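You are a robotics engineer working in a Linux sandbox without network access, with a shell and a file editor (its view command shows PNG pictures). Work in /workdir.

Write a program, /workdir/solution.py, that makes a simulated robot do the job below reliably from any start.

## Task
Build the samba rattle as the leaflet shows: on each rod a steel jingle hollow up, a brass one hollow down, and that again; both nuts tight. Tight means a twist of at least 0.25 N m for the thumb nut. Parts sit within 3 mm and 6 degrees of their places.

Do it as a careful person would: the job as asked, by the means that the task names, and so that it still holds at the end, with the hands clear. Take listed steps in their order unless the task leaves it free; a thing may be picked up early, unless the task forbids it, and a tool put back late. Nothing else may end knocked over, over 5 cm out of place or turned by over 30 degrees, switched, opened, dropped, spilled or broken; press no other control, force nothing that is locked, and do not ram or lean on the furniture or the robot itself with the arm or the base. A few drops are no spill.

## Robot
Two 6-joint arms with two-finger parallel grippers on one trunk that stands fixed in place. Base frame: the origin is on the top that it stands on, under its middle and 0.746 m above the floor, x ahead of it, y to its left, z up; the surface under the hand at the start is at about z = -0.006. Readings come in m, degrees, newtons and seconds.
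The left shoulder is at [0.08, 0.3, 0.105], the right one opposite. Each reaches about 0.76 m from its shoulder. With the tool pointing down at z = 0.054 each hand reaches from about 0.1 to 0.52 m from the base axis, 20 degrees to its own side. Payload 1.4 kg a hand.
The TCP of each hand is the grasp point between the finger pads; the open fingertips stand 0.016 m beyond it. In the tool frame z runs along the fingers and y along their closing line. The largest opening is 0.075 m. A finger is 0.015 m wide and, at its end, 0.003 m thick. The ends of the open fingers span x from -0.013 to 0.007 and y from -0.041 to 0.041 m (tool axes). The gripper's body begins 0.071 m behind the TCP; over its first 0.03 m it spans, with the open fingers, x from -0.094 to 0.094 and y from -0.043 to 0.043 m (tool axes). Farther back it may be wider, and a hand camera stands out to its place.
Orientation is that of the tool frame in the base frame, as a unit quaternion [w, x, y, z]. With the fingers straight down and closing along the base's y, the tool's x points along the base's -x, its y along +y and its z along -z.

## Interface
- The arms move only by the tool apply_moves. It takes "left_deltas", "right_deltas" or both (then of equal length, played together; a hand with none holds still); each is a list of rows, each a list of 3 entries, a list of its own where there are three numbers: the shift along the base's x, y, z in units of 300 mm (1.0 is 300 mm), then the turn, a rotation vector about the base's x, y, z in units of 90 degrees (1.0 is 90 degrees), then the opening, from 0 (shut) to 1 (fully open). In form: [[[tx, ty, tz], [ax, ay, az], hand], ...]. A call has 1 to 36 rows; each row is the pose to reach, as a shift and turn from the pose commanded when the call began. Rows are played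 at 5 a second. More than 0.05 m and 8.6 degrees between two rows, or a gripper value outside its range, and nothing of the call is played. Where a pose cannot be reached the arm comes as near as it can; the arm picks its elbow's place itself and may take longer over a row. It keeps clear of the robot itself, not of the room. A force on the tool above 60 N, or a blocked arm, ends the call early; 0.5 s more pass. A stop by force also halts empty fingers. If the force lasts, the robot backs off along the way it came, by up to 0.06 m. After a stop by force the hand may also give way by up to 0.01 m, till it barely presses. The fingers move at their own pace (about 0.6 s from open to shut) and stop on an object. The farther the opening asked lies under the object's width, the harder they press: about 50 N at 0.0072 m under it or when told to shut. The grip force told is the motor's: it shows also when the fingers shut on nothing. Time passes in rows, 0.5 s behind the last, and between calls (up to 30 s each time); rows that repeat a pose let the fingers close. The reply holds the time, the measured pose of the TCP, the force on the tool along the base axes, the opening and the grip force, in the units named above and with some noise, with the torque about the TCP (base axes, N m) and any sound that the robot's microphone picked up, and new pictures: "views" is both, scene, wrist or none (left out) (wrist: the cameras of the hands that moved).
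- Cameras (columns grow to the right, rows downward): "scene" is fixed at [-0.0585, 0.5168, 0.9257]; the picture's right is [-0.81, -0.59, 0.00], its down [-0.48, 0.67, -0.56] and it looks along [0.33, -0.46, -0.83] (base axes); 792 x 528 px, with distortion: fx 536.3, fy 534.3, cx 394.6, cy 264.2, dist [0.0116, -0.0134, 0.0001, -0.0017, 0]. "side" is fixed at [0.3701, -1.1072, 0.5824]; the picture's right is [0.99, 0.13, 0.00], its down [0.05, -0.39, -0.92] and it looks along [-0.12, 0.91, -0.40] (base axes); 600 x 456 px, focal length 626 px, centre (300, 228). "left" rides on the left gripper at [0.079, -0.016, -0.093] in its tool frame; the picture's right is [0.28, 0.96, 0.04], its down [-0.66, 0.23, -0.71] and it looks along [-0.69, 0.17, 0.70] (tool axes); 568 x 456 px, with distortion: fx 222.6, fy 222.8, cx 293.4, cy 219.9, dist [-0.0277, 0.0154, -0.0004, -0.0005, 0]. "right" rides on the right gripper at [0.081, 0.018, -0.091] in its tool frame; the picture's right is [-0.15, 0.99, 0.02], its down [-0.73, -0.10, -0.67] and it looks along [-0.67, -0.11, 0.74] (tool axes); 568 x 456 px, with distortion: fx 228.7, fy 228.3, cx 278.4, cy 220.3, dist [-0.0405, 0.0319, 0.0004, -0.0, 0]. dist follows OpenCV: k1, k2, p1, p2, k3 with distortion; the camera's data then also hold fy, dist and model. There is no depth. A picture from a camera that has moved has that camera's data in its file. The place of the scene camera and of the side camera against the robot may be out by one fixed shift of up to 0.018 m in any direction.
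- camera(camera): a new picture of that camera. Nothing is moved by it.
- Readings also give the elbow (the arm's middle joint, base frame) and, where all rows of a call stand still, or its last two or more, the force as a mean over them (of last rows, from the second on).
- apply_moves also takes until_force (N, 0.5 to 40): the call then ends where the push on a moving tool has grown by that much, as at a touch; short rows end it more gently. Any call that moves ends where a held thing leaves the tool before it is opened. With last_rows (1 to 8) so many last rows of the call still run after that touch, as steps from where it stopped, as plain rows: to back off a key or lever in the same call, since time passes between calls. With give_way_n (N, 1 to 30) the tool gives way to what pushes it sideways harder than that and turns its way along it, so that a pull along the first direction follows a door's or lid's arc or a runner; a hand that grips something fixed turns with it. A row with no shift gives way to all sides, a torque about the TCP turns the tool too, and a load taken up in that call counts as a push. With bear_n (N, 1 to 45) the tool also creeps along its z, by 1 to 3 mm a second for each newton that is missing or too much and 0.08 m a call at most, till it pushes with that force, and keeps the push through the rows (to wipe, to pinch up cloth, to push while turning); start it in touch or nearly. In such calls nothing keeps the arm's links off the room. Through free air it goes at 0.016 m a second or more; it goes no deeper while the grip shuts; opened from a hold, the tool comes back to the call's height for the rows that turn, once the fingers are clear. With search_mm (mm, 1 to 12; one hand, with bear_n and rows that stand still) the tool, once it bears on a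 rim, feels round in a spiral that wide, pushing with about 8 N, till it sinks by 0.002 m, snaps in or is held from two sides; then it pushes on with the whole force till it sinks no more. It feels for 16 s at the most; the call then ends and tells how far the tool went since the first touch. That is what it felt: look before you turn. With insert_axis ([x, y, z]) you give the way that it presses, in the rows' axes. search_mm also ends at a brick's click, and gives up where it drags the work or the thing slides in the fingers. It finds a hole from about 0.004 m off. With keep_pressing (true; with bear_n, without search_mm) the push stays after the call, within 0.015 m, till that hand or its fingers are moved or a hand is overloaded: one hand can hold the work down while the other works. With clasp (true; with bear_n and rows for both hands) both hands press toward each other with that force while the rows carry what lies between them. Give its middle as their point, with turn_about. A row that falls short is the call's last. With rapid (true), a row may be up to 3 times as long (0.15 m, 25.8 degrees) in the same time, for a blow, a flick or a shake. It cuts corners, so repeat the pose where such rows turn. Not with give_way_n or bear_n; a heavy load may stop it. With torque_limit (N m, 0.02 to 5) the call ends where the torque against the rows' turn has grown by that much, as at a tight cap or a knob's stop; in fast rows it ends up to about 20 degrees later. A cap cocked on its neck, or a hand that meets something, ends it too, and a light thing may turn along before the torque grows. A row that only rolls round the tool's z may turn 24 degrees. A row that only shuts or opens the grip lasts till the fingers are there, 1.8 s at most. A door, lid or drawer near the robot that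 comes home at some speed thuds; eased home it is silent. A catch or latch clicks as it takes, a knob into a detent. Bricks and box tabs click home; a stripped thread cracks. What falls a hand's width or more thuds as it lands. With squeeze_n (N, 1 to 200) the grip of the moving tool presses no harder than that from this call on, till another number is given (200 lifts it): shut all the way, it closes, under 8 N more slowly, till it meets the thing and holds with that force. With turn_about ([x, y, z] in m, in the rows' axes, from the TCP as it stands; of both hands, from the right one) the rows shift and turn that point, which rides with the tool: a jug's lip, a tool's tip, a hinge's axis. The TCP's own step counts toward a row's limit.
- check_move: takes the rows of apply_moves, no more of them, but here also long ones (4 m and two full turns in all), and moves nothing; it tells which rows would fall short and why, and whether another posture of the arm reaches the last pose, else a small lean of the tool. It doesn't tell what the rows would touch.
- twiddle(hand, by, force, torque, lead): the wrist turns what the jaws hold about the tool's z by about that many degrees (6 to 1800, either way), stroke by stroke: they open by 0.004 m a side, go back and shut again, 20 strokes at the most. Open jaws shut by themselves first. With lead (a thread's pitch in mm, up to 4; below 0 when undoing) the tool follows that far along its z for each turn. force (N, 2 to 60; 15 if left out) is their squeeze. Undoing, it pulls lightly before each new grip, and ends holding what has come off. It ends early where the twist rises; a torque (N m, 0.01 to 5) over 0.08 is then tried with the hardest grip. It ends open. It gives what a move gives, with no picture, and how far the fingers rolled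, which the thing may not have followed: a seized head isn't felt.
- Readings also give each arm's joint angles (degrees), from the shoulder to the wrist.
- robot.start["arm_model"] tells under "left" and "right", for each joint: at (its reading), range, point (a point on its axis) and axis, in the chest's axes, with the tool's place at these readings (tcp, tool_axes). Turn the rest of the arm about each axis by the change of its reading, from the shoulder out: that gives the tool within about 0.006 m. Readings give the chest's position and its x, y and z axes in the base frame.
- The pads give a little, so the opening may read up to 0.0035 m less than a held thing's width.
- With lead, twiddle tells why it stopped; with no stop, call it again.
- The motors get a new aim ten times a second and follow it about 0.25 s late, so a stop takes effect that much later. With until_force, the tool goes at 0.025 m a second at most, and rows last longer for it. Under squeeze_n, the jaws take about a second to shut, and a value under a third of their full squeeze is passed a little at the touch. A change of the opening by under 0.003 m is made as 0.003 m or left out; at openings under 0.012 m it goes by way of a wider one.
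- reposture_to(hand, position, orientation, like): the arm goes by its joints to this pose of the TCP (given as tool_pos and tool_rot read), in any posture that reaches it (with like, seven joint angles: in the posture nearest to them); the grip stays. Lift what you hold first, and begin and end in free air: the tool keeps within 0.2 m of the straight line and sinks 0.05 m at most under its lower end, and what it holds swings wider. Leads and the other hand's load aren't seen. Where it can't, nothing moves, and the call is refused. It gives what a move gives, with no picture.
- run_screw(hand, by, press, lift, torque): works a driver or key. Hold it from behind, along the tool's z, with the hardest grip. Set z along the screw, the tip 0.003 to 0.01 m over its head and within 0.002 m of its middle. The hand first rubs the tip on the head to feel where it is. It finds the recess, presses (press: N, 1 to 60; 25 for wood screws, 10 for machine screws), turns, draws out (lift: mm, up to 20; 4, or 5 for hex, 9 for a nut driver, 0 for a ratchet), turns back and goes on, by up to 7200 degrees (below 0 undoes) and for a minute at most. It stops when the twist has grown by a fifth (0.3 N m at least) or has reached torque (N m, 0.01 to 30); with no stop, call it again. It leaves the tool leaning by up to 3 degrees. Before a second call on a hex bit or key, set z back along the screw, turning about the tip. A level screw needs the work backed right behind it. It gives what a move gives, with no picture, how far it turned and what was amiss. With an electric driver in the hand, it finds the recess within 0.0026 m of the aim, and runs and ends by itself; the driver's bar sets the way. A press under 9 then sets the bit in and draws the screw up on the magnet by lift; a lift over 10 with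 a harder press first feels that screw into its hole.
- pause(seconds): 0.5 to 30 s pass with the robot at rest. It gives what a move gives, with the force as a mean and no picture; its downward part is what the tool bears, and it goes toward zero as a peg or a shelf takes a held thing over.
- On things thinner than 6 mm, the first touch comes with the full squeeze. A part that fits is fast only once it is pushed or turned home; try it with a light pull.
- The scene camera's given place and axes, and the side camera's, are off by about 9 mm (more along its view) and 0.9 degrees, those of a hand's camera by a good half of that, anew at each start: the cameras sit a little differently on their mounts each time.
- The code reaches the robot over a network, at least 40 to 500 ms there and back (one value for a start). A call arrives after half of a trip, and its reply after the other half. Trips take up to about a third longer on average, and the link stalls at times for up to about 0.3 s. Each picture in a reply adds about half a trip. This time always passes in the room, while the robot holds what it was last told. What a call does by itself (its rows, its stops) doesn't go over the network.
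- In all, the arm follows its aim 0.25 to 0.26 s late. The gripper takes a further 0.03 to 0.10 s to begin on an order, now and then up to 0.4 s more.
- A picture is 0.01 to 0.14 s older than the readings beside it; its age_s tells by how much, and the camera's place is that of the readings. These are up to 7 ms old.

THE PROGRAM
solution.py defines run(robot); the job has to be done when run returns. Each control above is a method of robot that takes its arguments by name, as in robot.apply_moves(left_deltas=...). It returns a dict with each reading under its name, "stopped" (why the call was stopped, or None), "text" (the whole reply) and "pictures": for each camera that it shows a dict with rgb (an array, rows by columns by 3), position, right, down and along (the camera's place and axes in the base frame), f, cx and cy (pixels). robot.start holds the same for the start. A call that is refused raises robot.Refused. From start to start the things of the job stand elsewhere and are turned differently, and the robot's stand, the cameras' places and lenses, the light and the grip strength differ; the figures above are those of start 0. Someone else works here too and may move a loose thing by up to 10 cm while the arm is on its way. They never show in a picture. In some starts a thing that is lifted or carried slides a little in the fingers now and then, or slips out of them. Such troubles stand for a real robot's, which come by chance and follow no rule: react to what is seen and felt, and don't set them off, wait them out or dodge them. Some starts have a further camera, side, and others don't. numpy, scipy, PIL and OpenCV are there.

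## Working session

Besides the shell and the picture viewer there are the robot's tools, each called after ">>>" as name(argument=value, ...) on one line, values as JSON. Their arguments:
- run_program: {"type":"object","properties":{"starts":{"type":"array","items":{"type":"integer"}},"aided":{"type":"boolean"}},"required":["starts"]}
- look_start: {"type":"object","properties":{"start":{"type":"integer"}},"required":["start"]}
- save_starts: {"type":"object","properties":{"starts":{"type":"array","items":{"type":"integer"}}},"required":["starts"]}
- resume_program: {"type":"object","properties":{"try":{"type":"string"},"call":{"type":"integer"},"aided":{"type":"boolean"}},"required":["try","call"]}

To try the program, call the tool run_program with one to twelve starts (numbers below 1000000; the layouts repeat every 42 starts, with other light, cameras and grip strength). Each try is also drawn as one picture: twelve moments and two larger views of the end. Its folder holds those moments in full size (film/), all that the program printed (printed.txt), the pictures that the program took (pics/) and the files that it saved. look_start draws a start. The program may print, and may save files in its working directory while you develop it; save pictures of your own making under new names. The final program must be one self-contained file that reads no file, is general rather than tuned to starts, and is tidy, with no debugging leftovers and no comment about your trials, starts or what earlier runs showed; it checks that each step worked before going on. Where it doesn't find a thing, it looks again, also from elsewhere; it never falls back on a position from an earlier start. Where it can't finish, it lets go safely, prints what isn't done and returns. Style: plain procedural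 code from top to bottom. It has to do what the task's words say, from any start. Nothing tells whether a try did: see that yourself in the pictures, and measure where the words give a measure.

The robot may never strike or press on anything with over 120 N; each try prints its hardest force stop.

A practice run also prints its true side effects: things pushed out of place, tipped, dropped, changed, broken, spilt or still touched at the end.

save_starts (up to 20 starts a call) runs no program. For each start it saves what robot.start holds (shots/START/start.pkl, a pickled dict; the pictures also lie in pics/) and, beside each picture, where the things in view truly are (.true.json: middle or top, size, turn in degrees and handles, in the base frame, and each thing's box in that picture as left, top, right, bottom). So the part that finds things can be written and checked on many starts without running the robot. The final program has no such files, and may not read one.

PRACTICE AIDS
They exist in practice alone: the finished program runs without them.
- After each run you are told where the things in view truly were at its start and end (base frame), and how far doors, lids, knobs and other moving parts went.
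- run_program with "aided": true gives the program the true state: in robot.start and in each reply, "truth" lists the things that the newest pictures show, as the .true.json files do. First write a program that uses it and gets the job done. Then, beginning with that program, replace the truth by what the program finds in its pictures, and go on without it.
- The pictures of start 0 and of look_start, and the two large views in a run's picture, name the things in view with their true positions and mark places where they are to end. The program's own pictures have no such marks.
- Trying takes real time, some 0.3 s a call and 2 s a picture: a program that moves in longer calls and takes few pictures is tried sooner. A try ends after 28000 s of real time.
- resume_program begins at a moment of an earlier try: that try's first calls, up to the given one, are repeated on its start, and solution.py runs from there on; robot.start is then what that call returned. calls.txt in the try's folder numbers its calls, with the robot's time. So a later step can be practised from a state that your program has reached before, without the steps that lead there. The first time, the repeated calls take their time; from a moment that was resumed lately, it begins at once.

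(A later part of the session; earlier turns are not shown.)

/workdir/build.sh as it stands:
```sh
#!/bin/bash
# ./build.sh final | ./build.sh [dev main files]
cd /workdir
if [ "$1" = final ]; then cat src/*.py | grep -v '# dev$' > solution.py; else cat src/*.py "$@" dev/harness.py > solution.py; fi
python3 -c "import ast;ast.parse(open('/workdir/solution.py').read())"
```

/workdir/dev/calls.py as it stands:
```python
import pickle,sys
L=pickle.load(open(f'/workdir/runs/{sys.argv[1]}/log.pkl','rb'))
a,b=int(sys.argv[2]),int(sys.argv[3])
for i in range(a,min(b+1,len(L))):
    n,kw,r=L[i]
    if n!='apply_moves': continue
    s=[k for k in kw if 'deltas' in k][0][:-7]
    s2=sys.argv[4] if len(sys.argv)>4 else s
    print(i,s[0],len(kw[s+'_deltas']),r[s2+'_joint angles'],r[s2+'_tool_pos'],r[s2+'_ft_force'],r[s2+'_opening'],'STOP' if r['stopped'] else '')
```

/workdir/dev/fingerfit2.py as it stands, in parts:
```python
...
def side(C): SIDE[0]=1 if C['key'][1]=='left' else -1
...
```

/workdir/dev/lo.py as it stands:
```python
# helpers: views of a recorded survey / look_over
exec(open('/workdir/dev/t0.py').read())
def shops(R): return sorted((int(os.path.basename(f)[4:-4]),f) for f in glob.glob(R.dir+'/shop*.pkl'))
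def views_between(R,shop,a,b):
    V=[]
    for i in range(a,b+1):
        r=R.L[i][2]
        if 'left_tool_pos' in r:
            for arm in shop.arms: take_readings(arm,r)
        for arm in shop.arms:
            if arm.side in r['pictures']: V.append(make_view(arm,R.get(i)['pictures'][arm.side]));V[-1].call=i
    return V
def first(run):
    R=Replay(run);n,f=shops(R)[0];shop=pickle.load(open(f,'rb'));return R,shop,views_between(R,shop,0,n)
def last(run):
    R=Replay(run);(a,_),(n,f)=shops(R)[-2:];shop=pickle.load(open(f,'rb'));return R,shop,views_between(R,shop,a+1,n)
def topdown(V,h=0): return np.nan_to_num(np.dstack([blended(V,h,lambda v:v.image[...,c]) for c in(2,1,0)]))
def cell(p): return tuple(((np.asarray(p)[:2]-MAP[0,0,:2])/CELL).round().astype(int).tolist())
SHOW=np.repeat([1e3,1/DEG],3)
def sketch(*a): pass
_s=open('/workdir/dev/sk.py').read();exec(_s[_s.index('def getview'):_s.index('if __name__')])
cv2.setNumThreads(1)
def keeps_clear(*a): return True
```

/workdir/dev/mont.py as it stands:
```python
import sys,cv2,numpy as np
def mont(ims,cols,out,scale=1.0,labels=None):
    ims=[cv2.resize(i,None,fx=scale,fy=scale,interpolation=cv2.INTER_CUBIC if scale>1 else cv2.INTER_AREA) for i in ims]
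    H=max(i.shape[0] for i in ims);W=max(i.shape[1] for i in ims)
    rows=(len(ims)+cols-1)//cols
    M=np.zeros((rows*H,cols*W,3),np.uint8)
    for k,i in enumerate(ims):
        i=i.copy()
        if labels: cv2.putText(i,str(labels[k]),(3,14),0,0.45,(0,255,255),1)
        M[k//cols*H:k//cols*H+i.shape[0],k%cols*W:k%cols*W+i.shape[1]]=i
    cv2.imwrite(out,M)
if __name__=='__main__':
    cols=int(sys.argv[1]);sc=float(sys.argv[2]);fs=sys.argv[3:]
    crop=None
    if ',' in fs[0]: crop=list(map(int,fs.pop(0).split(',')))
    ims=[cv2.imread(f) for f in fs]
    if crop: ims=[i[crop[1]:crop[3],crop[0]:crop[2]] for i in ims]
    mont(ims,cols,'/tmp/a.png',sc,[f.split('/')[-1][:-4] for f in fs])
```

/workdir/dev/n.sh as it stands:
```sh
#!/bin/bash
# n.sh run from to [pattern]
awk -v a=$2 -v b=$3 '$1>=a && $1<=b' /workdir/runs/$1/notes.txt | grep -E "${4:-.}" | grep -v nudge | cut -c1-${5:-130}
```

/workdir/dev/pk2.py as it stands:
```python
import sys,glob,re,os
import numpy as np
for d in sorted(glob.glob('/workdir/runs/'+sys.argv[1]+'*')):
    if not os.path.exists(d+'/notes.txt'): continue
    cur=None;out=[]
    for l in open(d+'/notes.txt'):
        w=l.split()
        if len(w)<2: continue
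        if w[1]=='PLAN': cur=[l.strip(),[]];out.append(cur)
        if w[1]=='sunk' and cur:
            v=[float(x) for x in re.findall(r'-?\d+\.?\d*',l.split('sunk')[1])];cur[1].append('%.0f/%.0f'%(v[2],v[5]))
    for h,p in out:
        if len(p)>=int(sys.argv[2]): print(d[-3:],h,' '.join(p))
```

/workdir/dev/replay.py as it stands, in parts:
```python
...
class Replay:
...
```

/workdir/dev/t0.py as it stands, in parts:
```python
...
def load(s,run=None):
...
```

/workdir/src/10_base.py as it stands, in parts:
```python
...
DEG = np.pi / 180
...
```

```bash
cd /workdir && grep -n "def approach\|BARS" src/*.py && ./build.sh && cat > dev/t_replay.py <<'E'
import sys,os
sys.path.insert(0,'/workdir/dev')
from replay import *
os.makedirs('/tmp/rp',exist_ok=True);os.chdir('/tmp/rp')
if os.path.exists('notes.txt'): os.remove('notes.txt')
G={'__name__':'sol'};exec(open('/workdir/solution.py').read(),G)
try: G['run'](Replay(sys.argv[1]))
except End as e: print('diverged at',e)
E
timeout 500 python3 dev/t_replay.py 029_start164; tail -3 /tmp/rp/notes.txt | cut -c1-120; ls runs | tail -3
```

```text
src/42_parts.py:16:BARS = ("frame", "rail")
src/47_fine.py:15:    if kind in BARS:
src/60_plan.py:194:    if kind in BARS:
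src/60_plan.py:293:    turns = [(turn, 0) for turn in (range(45, 136, 15) if part.kind in BARS else [0])]
src/70_work.py:96:def approach(shop, job):
src/70_work.py:102:        if see_part(arm, part, 12, 96 * (kind in BARS)) < 0.33 or apart(part.place, planned) > 22 * MM:
src/70_work.py:127:    if kind in BARS:
The rattle is built and both nuts are tight.
cpu 120
1151 wind 39 True 2.8 0.46 [-0.5, 0.8, 9.5] [-4.3, -3.1, 0.1] 24.2
1154 frame [ 0.15 -0.24  0.18 -0.22  0.   -0.08] 0.79
1154 on pin [-0.02 -0.13 -0.45  0.67 -1.01  9.24] 0.9
029_start165
029_start166
029_start167
```

>>> run_program(starts=[133,134,140,151,197,209,190,198,180,183])

```text
start 133: the program ran to its end; ended at 1873 s after 1500 calls; force stops 0; side effects: none; picture: runs/030_start133/film.png
truly, at the start (base frame, m): rattle frame middle [0.342, 0.17, 0.038], turned -121.0 degrees; steel jingle middle [0.394, 0.6, 0.016], turned 49.0 degrees; steel jingle middle [0.448, 0.543, 0.016], turned 54.0 degrees; steel jingle middle [0.503, 0.487, 0.016], turned 48.0 degrees; steel jingle middle [0.337, 0.543, 0.016], turned -156.0 degrees; steel jingle middle [0.391, 0.487, 0.016], turned 43.0 degrees; steel jingle middle [0.445, 0.431, 0.016], turned -141.0 degrees; brass jingle middle [0.139, -0.044, 0.014], turned 70.0 degrees; brass jingle middle [0.208, -0.08, 0.014], turned 61.0 degrees; brass jingle middle [0.277, -0.116, 0.014], turned -101.0 degrees; brass jingle middle [0.102, -0.115, 0.014], turned -127.0 degrees; brass jingle middle [0.172, -0.152, 0.014], turned -111.0 degrees; brass jingle middle [0.241, -0.186, 0.014], turned 81.0 degrees; top rail middle [0.294, 0.282, 0.013], turned 56.0 degrees; spacer sleeve middle [0.417, 0.211, 0.016], turned -124.0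 degrees; spacer sleeve middle [0.397, -0.22, 0.016], turned -106.0 degrees
truly, at the end (base frame, m): rattle frame middle [0.33, 0.189, 0.038], turned -121.0 degrees; steel jingle middle [0.359, 0.237, 0.014], turned 37.0 degrees; steel jingle middle [0.331, 0.189, 0.014], turned -3.0 degrees; steel jingle middle [0.33, 0.188, 0.024], turned 15.0 degrees; steel jingle middle [0.301, 0.141, 0.014], turned 158.0 degrees; steel jingle middle [0.359, 0.236, 0.024], turned -30.0 degrees; steel jingle middle [0.302, 0.14, 0.024], turned 180.0 degrees; brass jingle middle [0.33, 0.188, 0.029], turned 166.0 degrees; brass jingle middle [0.301, 0.14, 0.029], turned 127.0 degrees; brass jingle middle [0.359, 0.237, 0.029], turned -5.0 degrees; brass jingle middle [0.301, 0.14, 0.019], turned -36.0 degrees; brass jingle middle [0.33, 0.188, 0.019], turned -57.0 degrees; brass jingle middle [0.359, 0.236, 0.019], turned 179.0 degrees; top rail middle [0.331, 0.189, 0.062], turned 59.0 degrees; spacer sleeve middle [0.385, 0.279, 0.034], turned -144.0 degrees; spacer sleeve middle [0.276, 0.098, 0.034], turned 3.0 degrees
The rattle is built and both nuts are tight.
cpu 108

start 134: the program ran to its end; ended at 1809 s after 1563 calls; force stops 0; side effects: none; picture: runs/030_start134/film.png
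truly, at the start (base frame, m): rattle frame middle [0.328, 0.078, 0.04], turned -83.0 degrees; steel jingle middle [0.267, 0.42, 0.018], turned -99.0 degrees; steel jingle middle [0.346, 0.423, 0.018], turned -93.0 degrees; steel jingle middle [0.423, 0.43, 0.018], turned -103.0 degrees; steel jingle middle [0.273, 0.339, 0.018], turned 83.0 degrees; steel jingle middle [0.351, 0.345, 0.018], turned 96.0 degrees; steel jingle middle [0.428, 0.351, 0.018], turned -68.0 degrees; brass jingle middle [0.245, -0.225, 0.016], turned -78.0 degrees; brass jingle middle [0.323, -0.23, 0.016], turned 78.0 degrees; brass jingle middle [0.4, -0.236, 0.016], turned -86.0 degrees; brass jingle middle [0.24, -0.305, 0.016], turned -114.0 degrees; brass jingle middle [0.318, -0.31, 0.016], turned -81.0 degrees; brass jingle middle [0.395, -0.315, 0.016], turned 78.0 degrees; top rail middle [0.247, 0.002, 0.014], turned 99.0 degrees; spacer sleeve middle [0.118, 0.142, 0.018], turned 4.0 degrees; spacer sleeve middle [0.167, 0.187, 0.018], turned -102.0 degrees
truly, at the end (base frame, m): rattle frame middle [0.319, 0.08, 0.04], turned -86.0 degrees; steel jingle middle [0.318, 0.08, 0.016], turned 174.0 degrees; steel jingle middle [0.314, 0.136, 0.016], turned -136.0 degrees; steel jingle middle [0.323, 0.024, 0.016], turned 175.0 degrees; steel jingle middle [0.319, 0.08, 0.026], turned 15.0 degrees; steel jingle middle [0.315, 0.135, 0.026], turned 67.0 degrees; steel jingle middle [0.323, 0.024, 0.026], turned -139.0 degrees; brass jingle middle [0.323, 0.024, 0.031], turned -68.0 degrees; brass jingle middle [0.319, 0.079, 0.031], turned 117.0 degrees; brass jingle middle [0.315, 0.135, 0.031], turned -40.0 degrees; brass jingle middle [0.319, 0.08, 0.021], turned -30.0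 degrees; brass jingle middle [0.315, 0.135, 0.021], turned -22.0 degrees; brass jingle middle [0.323, 0.023, 0.021], turned 113.0 degrees; top rail middle [0.319, 0.079, 0.063], turned 94.0 degrees; spacer sleeve middle [0.31, 0.186, 0.036], turned 41.0 degrees; spacer sleeve middle [0.327, -0.026, 0.036], turned -166.0 degrees
The rattle is built and both nuts are tight.
cpu 122

start 140: the program ran to its end; ended at 1778 s after 1172 calls; force stops 0; side effects: none; picture: runs/030_start140/film.png
truly, at the start (base frame, m): rattle frame middle [0.378, 0.203, 0.039], turned -122.0 degrees; steel jingle middle [0.474, 0.511, 0.017], turned 66.0 degrees; steel jingle middle [0.546, 0.481, 0.017], turned 52.0 degrees; steel jingle middle [0.619, 0.453, 0.017], turned 65.0 degrees; steel jingle middle [0.443, 0.438, 0.017], turned 57.0 degrees; steel jingle middle [0.515, 0.408, 0.017], turned 57.0 degrees; steel jingle middle [0.588, 0.378, 0.017], turned -97.0 degrees; brass jingle middle [0.198, -0.027, 0.015], turned -115.0 degrees; brass jingle middle [0.252, -0.082, 0.015], turned -124.0 degrees; brass jingle middle [0.306, -0.139, 0.015], turned 44.0 degrees; brass jingle middle [0.14, -0.082, 0.015], turned -141.0 degrees; brass jingle middle [0.194, -0.139, 0.015], turned -156.0 degrees; brass jingle middle [0.249, -0.194, 0.015], turned 33.0 degrees; top rail middle [0.298, 0.304, 0.014], turned -96.0 degrees; spacer sleeve middle [0.701, 0.33, 0.017], turned -87.0 degrees; spacer sleeve middle [0.435, 0.002, 0.017], turned 161.0 degrees
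truly, at the end (base frame, m): rattle frame middle [0.356, 0.205, 0.039], turned -121.0 degrees; steel jingle middle [0.357, 0.205, 0.015], turned 21.0 degrees; steel jingle middle [0.386, 0.253, 0.015], turned 55.0 degrees; steel jingle middle [0.327, 0.158, 0.015], turned -21.0 degrees; steel jingle middle [0.327, 0.156, 0.025], turned 27.0 degrees; steel jingle middle [0.357, 0.204, 0.025], turned 40.0 degrees; steel jingle middle [0.385, 0.252, 0.025], turned -85.0 degrees; brass jingle middle [0.386, 0.252, 0.03], turned -15.0 degrees; brass jingle middle [0.327, 0.157, 0.03], turned -59.0 degrees; brass jingle middle [0.357, 0.205, 0.03], turned 118.0 degrees; brass jingle middle [0.327, 0.158, 0.02], turned -73.0 degrees; brass jingle middle [0.357, 0.206, 0.02], turned -99.0 degrees; brass jingle middle [0.386, 0.253, 0.02], turned 129.0 degrees; top rail middle [0.356, 0.205, 0.062], turned -122.0 degrees; spacer sleeve middle [0.301, 0.114, 0.035], turned -124.0 degrees; spacer sleeve middle [0.412, 0.295, 0.035], turned -170.0 degrees
The rattle is built and both nuts are tight.
cpu 130

start 151: the program ran to its end; ended at 2135 s after 1188 calls; force stops 0; side effects: none; picture: runs/030_start151/film.png
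truly, at the start (base frame, m): rattle frame middle [0.319, 0.242, 0.041], turned -83.0 degrees; steel jingle middle [0.084, 0.574, 0.019], turned 114.0 degrees; steel jingle middle [0.156, 0.605, 0.019], turned 114.0 degrees; steel jingle middle [0.228, 0.634, 0.019], turned -70.0 degrees; steel jingle middle [0.113, 0.501, 0.019], turned 125.0 degrees; steel jingle middle [0.185, 0.531, 0.019], turned -94.0 degrees; steel jingle middle [0.259, 0.56, 0.019], turned 106.0 degrees; brass jingle middle [0.264, -0.038, 0.017], turned 94.0 degrees; brass jingle middle [0.34, -0.045, 0.017], turned -89.0 degrees; brass jingle middle [0.418, -0.051, 0.017], turned 70.0 degrees; brass jingle middle [0.257, -0.117, 0.017], turned 93.0 degrees; brass jingle middle [0.334, -0.124, 0.017], turned 107.0 degrees; brass jingle middle [0.412, -0.131, 0.017], turned -97.0 degrees; top rail middle [0.209, 0.175, 0.015], turned 96.0 degrees; spacer sleeve middle [0.226, 0.418, 0.019], turned -33.0 degrees; spacer sleeve middle [0.147, 0.104, 0.019], turned 141.0 degrees
truly, at the end (base frame, m): rattle frame middle [0.305, 0.238, 0.041], turned -86.0 degrees; steel jingle middle [0.306, 0.238, 0.017], turned 6.0 degrees; steel jingle middle [0.308, 0.182, 0.017], turned -15.0 degrees; steel jingle middle [0.301, 0.294, 0.017], turned -145.0 degrees; steel jingle middle [0.306, 0.237, 0.027], turned 38.0 degrees; steel jingle middle [0.301, 0.294, 0.027], turned -173.0 degrees; steel jingle middle [0.309, 0.182, 0.027], turned -4.0 degrees; brass jingle middle [0.306, 0.238, 0.032], turned 110.0 degrees; brass jingle middle [0.301, 0.294, 0.032], turned -71.0 degrees; brass jingle middle [0.309, 0.182, 0.032], turned 73.0 degrees; brass jingle middle [0.306, 0.238, 0.022], turned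 144.0 degrees; brass jingle middle [0.301, 0.294, 0.022], turned -138.0 degrees; brass jingle middle [0.309, 0.181, 0.022], turned -99.0 degrees; top rail middle [0.305, 0.238, 0.064], turned 94.0 degrees; spacer sleeve middle [0.297, 0.344, 0.036], turned -75.0 degrees; spacer sleeve middle [0.313, 0.133, 0.036], turned -170.0 degrees
steel: it is not down
The rattle is built and both nuts are tight.
cpu 111

start 197: the program ran to its end; ended at 2251 s after 2202 calls; force stops 0; side effects: none; picture: runs/030_start197/film.png
truly, at the start (base frame, m): rattle frame middle [0.201, 0.404, 0.036], turned 170.0 degrees; steel jingle middle [0.194, 0.58, 0.014], turned 108.0 degrees; steel jingle middle [0.269, 0.6, 0.014], turned -79.0 degrees; steel jingle middle [0.344, 0.618, 0.014], turned 100.0 degrees; steel jingle middle [0.214, 0.502, 0.014], turned 95.0 degrees; steel jingle middle [0.29, 0.522, 0.014], turned 93.0 degrees; steel jingle middle [0.365, 0.541, 0.014], turned 108.0 degrees; brass jingle middle [0.29, -0.053, 0.012], turned -115.0 degrees; brass jingle middle [0.364, -0.077, 0.012], turned 50.0 degrees; brass jingle middle [0.437, -0.101, 0.012], turned 61.0 degrees; brass jingle middle [0.265, -0.127, 0.012], turned 64.0 degrees; brass jingle middle [0.338, -0.152, 0.012], turned 51.0 degrees; brass jingle middle [0.412, -0.177, 0.012], turned 86.0 degrees; top rail middle [0.28, 0.171, 0.01], turned 83.0 degrees; spacer sleeve middle [0.526, 0.499, 0.014], turned 48.0 degrees; spacer sleeve middle [0.294, 0.009, 0.014], turned 47.0 degrees
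truly, at the end (base frame, m): rattle frame middle [0.121, 0.037, 0.036], turned 75.0 degrees; steel jingle middle [0.136, 0.09, 0.022], turned 8.0 degrees; steel jingle middle [0.137, 0.091, 0.012], turned -151.0 degrees; steel jingle middle [0.121, 0.037, 0.012], turned -25.0 degrees; steel jingle middle [0.122, 0.037, 0.022], turned -11.0 degrees; steel jingle middle [0.107, -0.017, 0.022], turned -8.0 degrees; steel jingle middle [0.106, -0.017, 0.012], turned -12.0 degrees; brass jingle middle [0.136, 0.091, 0.027], turned -100.0 degrees; brass jingle middle [0.108, -0.017, 0.027], turned 20.0 degrees; brass jingle middle [0.122, 0.036, 0.017], turned 139.0 degrees; brass jingle middle [0.121, 0.037, 0.027], turned 48.0 degrees; brass jingle middle [0.137, 0.091, 0.017], turned 99.0 degrees; brass jingle middle [0.108, -0.017, 0.017], turned 103.0 degrees; top rail middle [0.122, 0.037, 0.059], turned 75.0 degrees; spacer sleeve middle [0.094, -0.065, 0.032], turned -26.0 degrees; spacer sleeve middle [0.149, 0.14, 0.032], turned 63.0 degrees
steel: it is not down
brass: it is not down
The rattle is built and both nuts are tight.
cpu 120

start 209: the program ran to its end; ended at 2948 s after 2514 calls; force stops 0; side effects: none; picture: runs/030_start209/film.png
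truly, at the start (base frame, m): rattle frame middle [0.22, 0.294, 0.037], turned 82.0 degrees; steel jingle middle [0.403, 0.551, 0.015], turned 99.0 degrees; steel jingle middle [0.481, 0.561, 0.015], turned -89.0 degrees; steel jingle middle [0.557, 0.569, 0.015], turned 99.0 degrees; steel jingle middle [0.412, 0.472, 0.015], turned 86.0 degrees; steel jingle middle [0.489, 0.481, 0.015], turned -83.0 degrees; steel jingle middle [0.568, 0.49, 0.015], turned 82.0 degrees; brass jingle middle [0.138, -0.08, 0.013], turned 114.0 degrees; brass jingle middle [0.216, -0.071, 0.013], turned 95.0 degrees; brass jingle middle [0.294, -0.063, 0.013], turned -74.0 degrees; brass jingle middle [0.148, -0.16, 0.013], turned -72.0 degrees; brass jingle middle [0.225, -0.151, 0.013], turned 80.0 degrees; brass jingle middle [0.303, -0.142, 0.013], turned -72.0 degrees; top rail middle [0.331, 0.168, 0.011], turned -107.0 degrees; spacer sleeve middle [0.456, 0.362, 0.015], turned -107.0 degrees; spacer sleeve middle [0.39, -0.039, 0.015], turned 64.0 degrees
truly, at the end (base frame, m): rattle frame middle [0.199, 0.303, 0.037], turned 81.0 degrees; steel jingle middle [0.199, 0.303, 0.023], turned 98.0 degrees; steel jingle middle [0.189, 0.247, 0.013], turned 168.0 degrees; steel jingle middle [0.2, 0.303, 0.013], turned 113.0 degrees; steel jingle middle [0.191, 0.247, 0.023], turned 65.0 degrees; steel jingle middle [0.207, 0.358, 0.023], turned -60.0 degrees; steel jingle middle [0.208, 0.358, 0.013], turned 124.0 degrees; brass jingle middle [0.208, 0.359, 0.028], turned -107.0 degrees; brass jingle middle [0.191, 0.247, 0.028], turned -177.0 degrees; brass jingle middle [0.199, 0.303, 0.028], turned 23.0 degrees; brass jingle middle [0.198, 0.303, 0.018], turned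 35.0 degrees; brass jingle middle [0.191, 0.247, 0.018], turned 65.0 degrees; brass jingle middle [0.207, 0.358, 0.018], turned 37.0 degrees; top rail middle [0.198, 0.303, 0.06], turned 81.0 degrees; spacer sleeve middle [0.182, 0.198, 0.033], turned -147.0 degrees; spacer sleeve middle [0.215, 0.408, 0.033], turned 150.0 degrees
nut: the hand did not get over it
nut: it is not on the frame
The rattle is built and both nuts are tight.
cpu 145

start 190: the program ran to its end; ended at 2064 s after 1417 calls; force stops 0; side effects: none; picture: runs/030_start190/film.png
truly, at the start (base frame, m): rattle frame middle [0.299, -0.045, 0.04], turned -93.0 degrees; steel jingle middle [0.173, 0.305, 0.018], turned -76.0 degrees; steel jingle middle [0.25, 0.304, 0.018], turned 97.0 degrees; steel jingle middle [0.328, 0.305, 0.018], turned -93.0 degrees; steel jingle middle [0.172, 0.224, 0.018], turned -71.0 degrees; steel jingle middle [0.25, 0.224, 0.018], turned -83.0 degrees; steel jingle middle [0.328, 0.226, 0.018], turned 100.0 degrees; brass jingle middle [0.265, -0.288, 0.016], turned -102.0 degrees; brass jingle middle [0.343, -0.29, 0.016], turned -94.0 degrees; brass jingle middle [0.421, -0.293, 0.016], turned 106.0 degrees; brass jingle middle [0.262, -0.368, 0.016], turned 90.0 degrees; brass jingle middle [0.341, -0.37, 0.016], turned -111.0 degrees; brass jingle middle [0.418, -0.372, 0.016], turned -69.0 degrees; top rail middle [0.212, -0.016, 0.014], turned 80.0 degrees; spacer sleeve middle [0.372, 0.157, 0.018], turned 5.0 degrees; spacer sleeve middle [0.365, 0.1, 0.004], turned 57.0 degrees
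truly, at the end (base frame, m): rattle frame middle [0.299, -0.029, 0.04], turned -96.0 degrees; steel jingle middle [0.299, -0.03, 0.016], turned -107.0 degrees; steel jingle middle [0.305, 0.026, 0.016], turned 72.0 degrees; steel jingle middle [0.293, -0.085, 0.016], turned -157.0 degrees; steel jingle middle [0.3, -0.03, 0.026], turned -141.0 degrees; steel jingle middle [0.306, 0.027, 0.026], turned -78.0 degrees; steel jingle middle [0.293, -0.085, 0.026], turned 52.0 degrees; brass jingle middle [0.293, -0.085, 0.031], turned -83.0 degrees; brass jingle middle [0.306, 0.026, 0.031], turned -31.0 degrees; brass jingle middle [0.3, -0.029, 0.031], turned 154.0 degrees; brass jingle middle [0.299, -0.03, 0.021], turned 167.0 degrees; brass jingle middle [0.293, -0.085, 0.021], turned -85.0 degrees; brass jingle middle [0.305, 0.026, 0.021], turned 7.0 degrees; top rail middle [0.299, -0.03, 0.063], turned 84.0 degrees; spacer sleeve middle [0.311, 0.077, 0.036], turned 14.0 degrees; spacer sleeve middle [0.288, -0.134, 0.036], turned -153.0 degrees
The rattle is built and both nuts are tight.
cpu 130

start 198: the program ran to its end; ended at 2387 s after 1727 calls; force stops 0; side effects: none; picture: runs/030_start198/film.png
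truly, at the start (base frame, m): rattle frame middle [0.355, 0.149, 0.037], turned -126.0 degrees; steel jingle middle [0.534, 0.547, 0.015], turned -178.0 degrees; steel jingle middle [0.575, 0.479, 0.015], turned -135.0 degrees; steel jingle middle [0.613, 0.412, 0.015], turned 22.0 degrees; steel jingle middle [0.465, 0.505, 0.015], turned 22.0 degrees; steel jingle middle [0.505, 0.438, 0.015], turned 16.0 degrees; steel jingle middle [0.543, 0.371, 0.015], turned -142.0 degrees; brass jingle middle [0.14, -0.068, 0.013], turned 71.0 degrees; brass jingle middle [0.213, -0.093, 0.013], turned -93.0 degrees; brass jingle middle [0.288, -0.117, 0.013], turned -96.0 degrees; brass jingle middle [0.115, -0.143, 0.013], turned -126.0 degrees; brass jingle middle [0.188, -0.168, 0.013], turned -108.0 degrees; brass jingle middle [0.262, -0.192, 0.013], turned -98.0 degrees; top rail middle [0.281, 0.18, 0.011], turned 55.0 degrees; spacer sleeve middle [0.539, 0.244, 0.015], turned 143.0 degrees; spacer sleeve middle [0.468, 0.189, 0.015], turned 37.0 degrees
truly, at the end (base frame, m): rattle frame middle [0.325, 0.168, 0.037], turned -127.0 degrees; steel jingle middle [0.325, 0.168, 0.013], turned 126.0 degrees; steel jingle middle [0.36, 0.213, 0.013], turned -144.0 degrees; steel jingle middle [0.359, 0.212, 0.023], turned 5.0 degrees; steel jingle middle [0.291, 0.123, 0.013], turned -11.0 degrees; steel jingle middle [0.326, 0.168, 0.023], turned -164.0 degrees; brass jingle middle [0.292, 0.124, 0.028], turned 140.0 degrees; brass jingle middle [0.359, 0.213, 0.028], turned 1.0 degrees; brass jingle middle [0.326, 0.168, 0.028], turned -35.0 degrees; brass jingle middle [0.326, 0.168, 0.018], turned -57.0 degrees; brass jingle middle [0.359, 0.213, 0.018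], turned -7.0 degrees; brass jingle middle [0.291, 0.124, 0.018], turned -118.0 degrees; top rail middle [0.325, 0.169, 0.06], turned 52.0 degrees; spacer sleeve middle [0.261, 0.084, 0.033], turned 105.0 degrees; spacer sleeve middle [0.389, 0.252, 0.033], turned 43.0 degrees; thumb nut middle [0.389, 0.253, 0.073], turned -8.0 degrees
brass: the fingers met something
brass: it is not on the frame
The rattle is built and both nuts are tight.
cpu 167

start 180: the program ran to its end; ended at 1926 s after 2537 calls; force stops 0; side effects: none; picture: runs/030_start180/film.png
truly, at the start (base frame, m): rattle frame middle [0.32, 0.094, 0.035], turned -132.0 degrees; steel jingle middle [0.494, 0.481, 0.013], turned -157.0 degrees; steel jingle middle [0.539, 0.416, 0.013], turned 27.0 degrees; steel jingle middle [0.583, 0.352, 0.013], turned -161.0 degrees; steel jingle middle [0.428, 0.435, 0.013], turned 36.0 degrees; steel jingle middle [0.472, 0.372, 0.013], turned -163.0 degrees; steel jingle middle [0.516, 0.307, 0.013], turned -167.0 degrees; brass jingle middle [0.117, -0.051, 0.011], turned -140.0 degrees; brass jingle middle [0.166, -0.111, 0.011], turned 25.0 degrees; brass jingle middle [0.218, -0.17, 0.011], turned 32.0 degrees; brass jingle middle [0.056, -0.102, 0.011], turned 17.0 degrees; brass jingle middle [0.105, -0.163, 0.011], turned 47.0 degrees; brass jingle middle [0.156, -0.222, 0.011], turned -148.0 degrees; top rail middle [0.274, 0.214, 0.009], turned -135.0 degrees; spacer sleeve middle [0.249, 0.351, 0.013], turned 67.0 degrees; spacer sleeve middle [0.547, 0.101, 0.013], turned -154.0 degrees
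truly, at the end (base frame, m): rattle frame middle [0.327, 0.092, 0.035], turned -138.0 degrees; steel jingle middle [0.285, 0.055, 0.011], turned -75.0 degrees; steel jingle middle [0.369, 0.13, 0.011], turned -172.0 degrees; steel jingle middle [0.369, 0.13, 0.021], turned -50.0 degrees; steel jingle middle [0.286, 0.055, 0.021], turned 163.0 degrees; steel jingle middle [0.327, 0.093, 0.021], turned 116.0 degrees; brass jingle middle [0.368, 0.129, 0.026], turned -168.0 degrees; brass jingle middle [0.286, 0.054, 0.026], turned 61.0 degrees; brass jingle middle [0.327, 0.092, 0.026], turned 47.0 degrees; brass jingle middle [0.327, 0.093, 0.016], turned 79.0 degrees; brass jingle middle [0.368, 0.13, 0.016], turned 54.0 degrees; brass jingle middle [0.286, 0.055, 0.016], turned -31.0 degrees; top rail middle [0.327, 0.092, 0.058], turned -138.0 degrees; spacer sleeve middle [0.248, 0.021, 0.031], turned -3.0 degrees; thumb nut middle [0.248, 0.022, 0.071], turned -2.0 degrees; thumb nut middle [0.406, 0.163, 0.071], turned 113.0 degrees
The rattle is built and both nuts are tight.
cpu 160

start 183: the program ran to its end; ended at 1765 s after 1332 calls; force stops 0; side effects: none; picture: runs/030_start183/film.png
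truly, at the start (base frame, m): rattle frame middle [0.319, 0.0, 0.043], turned -80.0 degrees; steel jingle middle [0.263, 0.411, 0.021], turned -87.0 degrees; steel jingle middle [0.34, 0.4, 0.021], turned -123.0 degrees; steel jingle middle [0.416, 0.386, 0.021], turned 83.0 degrees; steel jingle middle [0.25, 0.332, 0.021], turned 65.0 degrees; steel jingle middle [0.326, 0.32, 0.021], turned -109.0 degrees; steel jingle middle [0.404, 0.307, 0.021], turned -114.0 degrees; brass jingle middle [0.223, -0.283, 0.019], turned 99.0 degrees; brass jingle middle [0.299, -0.267, 0.019], turned -68.0 degrees; brass jingle middle [0.375, -0.251, 0.019], turned -80.0 degrees; brass jingle middle [0.238, -0.361, 0.019], turned -87.0 degrees; brass jingle middle [0.315, -0.347, 0.019], turned 89.0 degrees; brass jingle middle [0.391, -0.331, 0.019], turned 105.0 degrees; top rail middle [0.219, 0.018, 0.017], turned 82.0 degrees; spacer sleeve middle [0.472, 0.255, 0.021], turned 39.0 degrees; spacer sleeve middle [0.062, -0.095, 0.021], turned 52.0 degrees
truly, at the end (base frame, m): rattle frame middle [0.318, 0.001, 0.043], turned -82.0 degrees; steel jingle middle [0.318, 0.002, 0.019], turned -167.0 degrees; steel jingle middle [0.31, 0.057, 0.019], turned -159.0 degrees; steel jingle middle [0.325, -0.054, 0.019], turned 16.0 degrees; steel jingle middle [0.318, 0.002, 0.029], turned 4.0 degrees; steel jingle middle [0.31, 0.056, 0.029], turned -129.0 degrees; steel jingle middle [0.327, -0.054, 0.029], turned -170.0 degrees; brass jingle middle [0.318, 0.001, 0.034], turned -173.0 degrees; brass jingle middle [0.31, 0.056, 0.034], turned 9.0 degrees; brass jingle middle [0.327, -0.055, 0.034], turned -48.0 degrees; brass jingle middle [0.327, -0.054, 0.024], turned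 -43.0 degrees; brass jingle middle [0.31, 0.056, 0.024], turned -170.0 degrees; brass jingle middle [0.318, 0.002, 0.024], turned 173.0 degrees; top rail middle [0.318, 0.0, 0.066], turned 98.0 degrees; spacer sleeve middle [0.303, 0.106, 0.039], turned -12.0 degrees; spacer sleeve middle [0.333, -0.104, 0.039], turned 5.0 degrees
The rattle is built and both nuts are tight.
cpu 106
```

```bash
cd /workdir; cp -r src /tmp/src030; for s in 209 198 197 151; do grep -E "TROUBLE|LAY" runs/030_start$s/notes.txt | cut -c1-100 | tr '\n' ';'; echo; done; python3 dev/pk2.py 030 5; cat > dev/tw.py <<'E'
import sys,glob,re
for d in sorted(glob.glob('/workdir/runs/'+sys.argv[1]+'*')):
    nuts=[]
    for l in open(d+'/notes.txt'):
        w=l.split()
        if w[1]=='STROKE': nuts.append([w[5],[]])
        if w[1]=='wind': nuts[-1][1].append((int(w[2]),float(w[4]),float(w[5])))
    print(d[-3:],' | '.join('stroke %s n%2d last '%(s,1+sum(b[0]<a[0]-10 for a,b in zip(W,W[1:])))+' '.join('%.2f'%w[2] for w in W[-4:])+' lag %.1f'%W[-1][1] for s,W in nuts if W))
E
python3 dev/tw.py 029; python3 dev/tw.py 030
```

```text
1670 TROUBLE the hand did not get over it;1733 TROUBLE it is not on the frame;
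297 TROUBLE the fingers met something;360 TROUBLE it is not on the frame;
76 LAY frame left (0, 0, 5.51) [120.  20.   0.];322 TROUBLE it is not down;571 TROUBLE it is not down;
91 TROUBLE it is not down;
180 1912 PLAN nut 106 left (42, 42, 1.62) -1/2 4/1 4/0 5/1 5/4 5/2 -1/4 4/0 5/2 5/2 -1/2 3/2 5/2 -0/3 9/2
198 1131 PLAN nut -106 right (-54, 36, 0.74) -1/1 -1/2 -1/3 -0/2 5/0
126 stroke 180 n13 last 0.41 0.42 0.44 0.51 lag 3.5 | stroke 180 n13 last 0.38 0.37 0.34 0.46 lag 3.0
130 stroke 180 n13 last 0.38 0.36 0.39 0.45 lag 4.6 | stroke 180 n13 last 0.11 0.18 0.11 0.53 lag 4.2
132 stroke 180 n13 last 0.11 0.11 0.40 0.55 lag 4.4 | stroke 180 n13 last 0.37 0.37 0.31 0.52 lag 4.1
161 stroke 180 n13 last 0.41 0.40 0.43 0.45 lag 4.2 | stroke 180 n13 last 0.38 0.44 0.40 0.48 lag 3.7
162 stroke 180 n13 last 0.30 0.34 0.38 0.50 lag 4.6 | stroke 180 n13 last 0.06 0.10 0.08 0.50 lag 3.8
163 stroke 180 n13 last 0.10 0.18 0.11 0.47 lag 4.1 | stroke 180 n13 last 0.37 0.40 0.41 0.47 lag 4.1
164 stroke 180 n13 last 0.34 0.41 0.42 0.48 lag 4.6 | stroke 180 n13 last 0.13 0.14 0.19 0.46 lag 2.8
165 stroke 180 n13 last 0.33 0.39 0.43 0.56 lag 4.1 | stroke 180 n13 last 0.35 0.41 0.37 0.45 lag 3.5
166 stroke 180 n13 last 0.39 0.39 0.41 0.47 lag 4.7 | stroke 180 n13 last 0.30 0.37 0.39 0.45 lag 2.8
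167 stroke 105 n21 last 0.43 0.40 0.42 0.49 lag 4.8 | stroke 105 n 1 last 0.29 0.36 0.37 0.51 lag 4.1 | stroke 180 n13 last 0.31 0.31 0.39 0.51 lag 3.8
133 stroke 150 n15 last 0.37 0.45 0.44 0.51 lag 3.4 | stroke 180 n13 last 0.38 0.43 0.42 0.49 lag 3.5
134 stroke 180 n13 last 0.33 0.36 0.36 0.53 lag 3.4 | stroke 180 n13 last 0.29 0.32 0.43 0.73 lag 5.6
140 stroke 180 n13 last 0.37 0.37 0.42 0.50 lag 5.1 | stroke 120 n19 last 0.37 0.38 0.43 0.46 lag 4.2
151 stroke 120 n19 last 0.41 0.41 0.43 0.46 lag 3.5 | stroke 180 n13 last 0.20 0.11 0.33 0.46 lag 4.1
180 stroke 180 n13 last 0.04 0.36 0.37 0.47 lag 5.1 | stroke 180 n13 last 0.37 0.41 0.44 0.49 lag 3.3
183 stroke 180 n13 last 0.28 0.43 0.35 0.45 lag 4.1 | stroke 180 n13 last 0.34 0.42 0.41 0.50 lag 4.1
190 stroke 180 n13 last 0.36 0.42 0.42 0.45 lag 3.4 | stroke 180 n14 last 0.40 0.41 0.40 0.45 lag 3.9
197 stroke 180 n13 last 0.09 0.18 0.13 0.47 lag 4.0 | stroke 180 n13 last 0.35 0.40 0.39 0.46 lag 4.2
198 stroke 180 n13 last 0.32 0.41 0.44 0.46 lag 3.5 | stroke 150 n15 last 0.38 0.42 0.43 0.50 lag 4.3
209 stroke 180 n13 last 0.43 0.44 0.45 0.49 lag 4.0 | stroke 90 n25 last 0.29 0.33 0.44 0.48 lag 4.0
```

```bash
cd /workdir && cat > dev/pk3.py <<'E'
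import sys,glob,re,os
import numpy as np
from collections import defaultdict,Counter
H=defaultdict(Counter);S=Counter()
for d in sorted(glob.glob('/workdir/runs/02[6-9]*')+glob.glob('/workdir/runs/03*')):
    if not os.path.exists(d+'/notes.txt'): continue
    cur=None;out=[]
    for l in open(d+'/notes.txt'):
        w=l.split()
        if len(w)<2: continue
        if w[1]=='PLAN': cur=[w[2],[]];out.append(cur)
        if w[1]=='sunk' and cur: cur[1].append([float(x) for x in re.findall(r'-?\d+\.?\d*',l.split('sunk')[1])][2])
    for k,p in out:
        for i,x in enumerate(p):
            H[k][int(np.floor(np.clip(x,-5,9)))]+=1
            if i: S[int(np.clip(x-min(p[:i]),0,10))]+=1
print('      ',*['%3d'%i for i in range(-5,10)])
for k in H: print('%6s'%k,*['%3d'%H[k][i] for i in range(-5,10)])
print('beyond the highest earlier touch',[S[i] for i in range(11)])
E
python3 dev/pk3.py; dev/n.sh 030_start209 1640 1671 . 150 | tail -8; python3 dev/aims.py 030_start209 1660 1671; echo; dev/n.sh 030_start198 280 298 . 150 | tail -5;  python3 dev/aims.py 030_start198 290 298
```

```text
        -5  -4  -3  -2  -1   0   1   2   3   4   5   6   7   8   9
 steel   0   0   0   9   1   4   1   3   4  10   8  35  28  45 184
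 brass   6  13   6   2   1   4   9   4  10  21  15  29  34  50 172
sleeve   2   1   2   5  10   8   1   1   3   0   3   7  12  16  60
  rail   0   0   0   0   0   4   2   4   6   2   5   6   5   7  28
   nut   0   0   2  26  22  20   8   2   3  14   3  12  12  32  38
beyond the highest earlier touch [120, 10, 12, 13, 18, 16, 8, 17, 12, 11, 17]
1650 PLAN nut -106 left (0, 0, 0.27)
1653 part [ 4.75 -2.87  2.4  -0.    0.    4.42] 0.86
1661 part [ 0.14 -0.31  0.96  0.   -0.01 -3.56] 0.86
1670 TROUBLE the hand did not get over it
1660 l 3 1469.3 [57.06 37.99 86.05] [-0.12 -1.13  0.97  2.63  0.07 -0.09] [0.88 0.93 3.96] 
1662 l 3 1471.2 [53.87 43.65 81.05] [ 0.25 -1.75  1.32 -0.87  0.21  0.17] [-0.16 -0.76 -5.96] 
1663 l 4 1472.9 [61.   31.07 87.54] [ 0.11 -0.3   1.38  4.28  0.11  0.33] [-0.24 -0.54 -4.71] 
1664 l 4 1474.5 [60.5  32.19 87.54] [ 0.1  -0.81  0.47  4.23  0.08  0.16] [ 0.15 -0.2  -3.17] 
1665 l 4 1476.2 [60.75 30.98 87.53] [-0.03 -0.64  1.49  4.24  0.   -0.18] [0.43 0.59 3.44] 
1666 l 4 1477.8 [60.3  32.3  87.54] [ 0.   -1.32  0.79  4.23 -0.01 -0.25] [ 0.05 -0.37 -4.38] 
1667 l 4 1479.4 [60.05 31.06 87.53] [ 0.   -1.59  1.13  4.22  0.12 -0.15] [0.53 0.36 0.51] 
1668 l 4 1481.1 [59.84 32.14 87.54] [ 0.08 -0.96 -0.04  4.26  0.14 -0.12] [-0.07 -0.67 -6.69] 
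1669 l 3 1482.6 [61.08 30.79 87.53] [-0.16  0.19  0.29  4.24  0.15 -0.11] [-0.3  -0.6  -4.84] 
1670 l 4 1484.3 [61.56 31.9  87.54] [-0.02  0.03 -0.11  4.26  0.17 -0.15] [ 0.17  0.03 -1.03] 
1671 l 4 1485.9 [61.17 32.46 85.02] [ 0.03 -0.78  0.94  1.83  0.05  0.03] [-0.33 -0.41 -2.59] 

291 part [-0.85  0.81  1.58  0.32 -0.59 -0.91] 0.81
295 !! apply_moves None ["row 8 (row 8: the arm would meet the robot's body; short by 0.007 m and 0.0 degrees)"]
296 !! apply_moves None ["row 2 (row 2: the arm would meet the robot's body; short by 0.006 m and 1.0 degrees)"]
297 !! apply_moves None ["row 1 (row 1: the arm would meet the robot's body; short by 0.004 m and 1.0 degrees)"]
297 TROUBLE the fingers met something
290 l 8 326.5 [46.76 51.28 74.85] [ 0.28 -1.36  0.05  0.04  0.49  0.53] [-0.47 -1.07 -6.6 ] 
292 l 3 328.2 [44.34 57.64 68.98] [ 0.1  -1.27  0.65 -0.59  0.    0.19] [-0.18 -0.67 -4.34] 
293 l 2 329.4 [44.09 57.56 68.54] [ 0.17 -1.33  0.16 -0.64  0.06  0.2 ] [0.31 0.26 0.65] 
294 l 2 330.6 [43.8  57.92 68.2 ] [ 0.1  -0.85 -0.   -0.05 -0.03  0.01] [-0.48 -0.89 -4.8 ] 
295 l 9 332.9 [45.93 62.59 63.6 ] [ 0.31  1.22  0.86 -1.53  0.19 -0.29] [-0.1  -0.11 -0.37] STOP
296 l 4 334.1 [45.94 61.41 63.62] [ 0.04  1.22 -0.32 -1.52  0.33  0.03] [-0.38 -0.23  0.04] STOP
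297 l 4 335.1 [45.94 61.41 63.62] [ 0.04  1.22 -0.32 -1.52  0.32  0.04] [-0.19 -0.25 -1.  ] STOP
298 l 4 336.6 [44.05 62.18 64.95] [ 0.1  -0.64  0.38 -0.04  0.03  0.09] [-0.17 -0.41 -2.4 ] 
```

```bash
cd /workdir && python3 dev/calls.py 030_start198 294 297 | cut -c1-140; python3 dev/calls.py 028_start156 284 285 | cut -c1-140; python3 - <<'E'
exec(open('/workdir/dev/lo.py').read())
R=Replay('030_start198');print(R.L[295][2]['right_joint angles'],R.L[295][2]['right_tool_pos'],[n for n,_,_ in R.L[280:290]])
for d in sorted(glob.glob('/workdir/runs/02[6-9]*')+glob.glob('/workdir/runs/03*')):
    if not os.path.exists(d+'/log.pkl'): continue
    L=pickle.load(open(d+'/log.pkl','rb'));f=sorted(glob.glob(d+'/shop*.pkl'))[0];shop=pickle.load(open(f,'rb'))
    for arm in shop.arms:
        q=np.array([r[arm.side+'_joint angles'][4] for _,_,r in L if 'left_tool_pos' in r])
        if arm.errors[3]>1.0*DEG or q.max()<86: print(d[-3:],arm.side[0],'offset %.1f max %.1f sum %.1f'%(arm.errors[3]/DEG,q.max(),q.max()+arm.errors[3]/DEG))
print(shop.arms[0].points[0])
E
```

```text
294 l 2 [82.2, 44.7, 0.0, 57.9, 68.2, 92.0, 26.7] [0.1085, -0.155, 0.0542] [0.3, -4.0, 1.0] 0.0565 
295 l 9 [82.2, 44.7, 0.0, 61.7, 65.1, 91.9, 26.4] [0.108, -0.1518, 0.037] [0.0, -0.4, 0.3] 0.0565 
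296 l 4 [82.2, 44.7, 0.0, 61.7, 65.1, 91.9, 26.4] [0.108, -0.1517, 0.0369] [1.5, 0.0, 1.3] 0.0565 
297 l 4 [82.2, 44.7, 0.0, 61.7, 65.1, 91.9, 26.4] [0.108, -0.1517, 0.0369] [0.5, -0.9, 0.5] 0.0565 
284 l 4 [81.9, 45.7, 0.0, 56.7, 69.4, 91.4, 26.1] [0.1095, -0.1537, 0.0515] [-0.7, 0.5, -1.0] 0.0559 
285 l 7 [82.1, 45.7, 0.0, 61.5, 64.6, 92.1, 26.1] [0.1097, -0.1533, 0.0304] [0.6, 2.3, -0.4] 0.0559 
[-19.9, -15.7, 0.0, 103.9, 85.7, 90.6, 0.3] [0.2224, -0.3604, 0.1834] ['check_move', 'check_move', 'check_move', 'check_move', 'check_move', 'apply_moves', 'check_move', 'check_move', 'check_move', 'apply_moves']
128 l offset 5.6 max 87.0 sum 92.6
128 r offset 2.2 max 86.0 sum 88.2
135 l offset 3.0 max 86.2 sum 89.2
135 r offset 1.1 max 87.0 sum 88.1
137 l offset 1.2 max 86.5 sum 87.7
138 r offset 1.6 max 85.9 sum 87.5
141 r offset 2.0 max 86.7 sum 88.7
142 l offset 1.8 max 86.3 sum 88.1
142 r offset 2.7 max 86.4 sum 89.1
144 l offset 1.6 max 86.3 sum 87.9
145 l offset 2.1 max 87.2 sum 89.3
145 r offset -2.9 max 85.7 sum 82.8
146 r offset 2.9 max 86.4 sum 89.3
147 r offset -1.1 max 85.4 sum 84.3
149 l offset 4.0 max 86.7 sum 90.7
150 r offset 3.1 max 85.9 sum 89.0
152 l offset 2.2 max 86.7 sum 88.9
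152 r offset 1.4 max 85.6 sum 87.0
153 l offset 1.8 max 86.7 sum 88.5
154 l offset 2.2 max 86.5 sum 88.7
156 l offset 1.8 max 86.0 sum 87.8
157 l offset 2.5 max 86.5 sum 89.0
157 r offset 1.5 max 87.4 sum 88.9
158 r offset 1.1 max 86.5 sum 87.6
159 r offset 3.9 max 86.7 sum 90.6
160 l offset 1.7 max 88.3 sum 90.0
194 l offset 2.1 max 86.6 sum 88.7
194 r offset 1.6 max 85.4 sum 87.0
126 l offset 2.7 max 85.6 sum 88.3
130 l offset 1.3 max 86.4 sum 87.7
132 r offset 4.6 max 86.5 sum 91.1
162 l offset 1.7 max 87.5 sum 89.2
163 r offset 1.5 max 86.5 sum 88.0
164 l offset 2.2 max 86.8 sum 89.0
164 r offset 2.8 max 86.2 sum 89.0
165 r offset 3.9 max 87.3 sum 91.2
167 l offset 3.6 max 85.7 sum 89.3
167 r offset 2.8 max 85.8 sum 88.6
133 l offset 1.0 max 86.7 sum 87.7
133 r offset -0.7 max 85.9 sum 85.2
134 l offset 2.1 max 86.6 sum 88.7
140 l offset 1.6 max 86.0 sum 87.6
140 r offset -1.4 max 85.4 sum 84.0
151 l offset -0.1 max 85.9 sum 85.8
151 r offset -0.2 max 85.2 sum 85.0
180 r offset 1.7 max 86.6 sum 88.3
183 r offset 2.0 max 86.8 sum 88.8
198 l offset 1.6 max 85.8 sum 87.4
209 l offset 2.6 max 87.3 sum 89.9
209 r offset 3.1 max 86.4 sum 89.5
[0.06 0.3  0.06]
```

```bash
cd /workdir && python3 dev/calls.py 030_start209 1648 1680 | cut -c1-140 | awk 'NR<8||NR>17'; python3 dev/aims.py 030_start209 1645 1657;python3 dev/aims.py 030_start209 1671 1678; python3 dev/sk.py 030_start209 2 0.9 1653 1661
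```

```text
1651 l 12 [-9.9, 41.6, 0.0, 43.0, 79.6, 90.1, 53.7] [0.5335, 0.3466, 0.1468] [-5.4, -0.9, -2.1] 0.0554 
1652 l 8 [-9.4, 54.9, 0.0, 36.8, 83.3, 90.9, 53.8] [0.5366, 0.3457, 0.0671] [-5.1, -0.5, -0.6] 0.0554 
1654 l 6 [-9.1, 55.3, 0.0, 42.9, 80.5, 91.0, 54.0] [0.5266, 0.3418, 0.0384] [4.5, 1.2, 2.2] 0.0382 
1655 l 3 [-8.8, 58.7, 0.0, 35.8, 83.2, 90.8, 54.4] [0.5381, 0.3406, 0.0414] [-5.4, -1.2, -1.4] 0.0382 
1656 l 3 [-9.0, 58.7, 0.0, 36.4, 83.3, 91.0, 54.4] [0.535, 0.342, 0.0384] [-5.9, -1.1, -2.1] 0.0382 
1657 l 3 [-8.8, 58.6, 0.0, 35.9, 83.3, 90.9, 54.4] [0.537, 0.3409, 0.0413] [5.5, 0.8, 0.5] 0.0382 
1658 l 3 [-9.0, 58.7, 0.0, 36.1, 83.4, 90.9, 54.4] [0.5362, 0.342, 0.0402] [3.8, 0.8, -0.3] 0.0382 
1670 l 4 [-8.9, 61.5, 0.0, 32.0, 83.3, 90.9, 54.5] [0.5476, 0.3425, 0.034] [-0.5, 0.5, -1.1] 0.0382 
1671 l 4 [-8.9, 61.9, 0.0, 31.5, 83.2, 90.9, 54.5] [0.5491, 0.3427, 0.0325] [1.6, 0.1, 0.4] 0.0382 
1672 l 2 [-8.8, 62.1, 0.0, 30.0, 83.2, 90.9, 54.5] [0.5541, 0.3431, 0.0375] [2.8, 1.0, 0.1] 0.0382 
1673 l 6 [-8.9, 51.3, 0.0, 28.1, 83.3, 90.2, 54.5] [0.5623, 0.3432, 0.1374] [-2.7, -0.3, -3.0] 0.0382 
1674 l 10 [-0.3, -0.6, 0.0, 88.7, 87.3, 89.7, 0.3] [0.2954, 0.3002, 0.1942] [2.0, 0.2, 1.3] 0.0749 
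1675 l 2 [-0.1, -0.6, 0.0, 88.7, 86.0, 89.8, 0.1] [0.3007, 0.2996, 0.1937] [-0.5, 0.3, -0.3] 0.0749 
1677 l 7 [-19.4, -12.4, 0.0, 104.2, 76.2, 90.0, 19.5] [0.2717, 0.3589, 0.1714] [1.7, 0.1, 1.0] 0.0749 
1679 l 13 [-19.9, -10.7, 0.0, 98.7, 84.6, 80.3, 109.6] [0.3263, 0.3229, 0.2057] [-1.0, 0.2, -0.6] 0.0749 
1651 l 12 1455.7 [41.5  43.94 79.33] [ 0.02 -0.15  0.96 -0.21  0.01 -0.75] [0.51 1.02 6.54] 
1652 l 8 1458.1 [55.14 38.08 84.79] [0.1  0.2  1.25 1.47 0.58 0.15] [0.25 0.71 5.29] 
1654 l 6 1460.6 [55.62 43.81 80.04] [ 0.32  0.32  0.86 -0.51  0.49  0.55] [-0.89 -1.05 -4.89] 
1655 l 3 1462.1 [58.98 36.46 84.2 ] [ 0.24  0.28  0.66  0.99 -0.04  0.46] [0.64 0.95 5.77] 
1656 l 3 1463.5 [57.83 37.57 84.86] [ 0.01 -0.91  1.12  1.53  0.33 -0.16] [0.81 1.06 5.62] 
1657 l 3 1465.0 [57.61 36.99 85.4 ] [-0.07 -1.03  1.04  2.06  0.2   0.1 ] [-0.5  -0.96 -6.91] 
1671 l 4 1485.9 [61.17 32.46 85.02] [ 0.03 -0.78  0.94  1.83  0.05  0.03] [-0.33 -0.41 -2.59] 
1672 l 2 1487.2 [61.6  31.98 84.93] [-0.01 -0.52  1.99  1.76  0.05  0.05] [-0.28 -0.52 -4.06] 
1673 l 6 1489.3 [48.7  29.62 86.4 ] [-0.41 -2.58  1.52  3.09 -0.5  -0.49] [0.74 0.62 2.19] 
1674 l 10 1492.2 [-1.53 89.45 87.17] [ 0.39 -0.94  0.72 -0.14 -0.25 -0.78] [-0.08 -0.46 -2.22] 
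1675 l 2 1493.5 [-0.86 88.79 85.29] [ 0.22 -0.26  0.04 -0.75  0.17 -0.53] [0.02 0.12 0.6 ] 
1677 l 7 1496.2 [-12.78 104.61  75.7 ] [-0.47 -0.38  0.34 -0.5  -0.02  0.16] [-0.06 -0.4  -1.9 ] 
```

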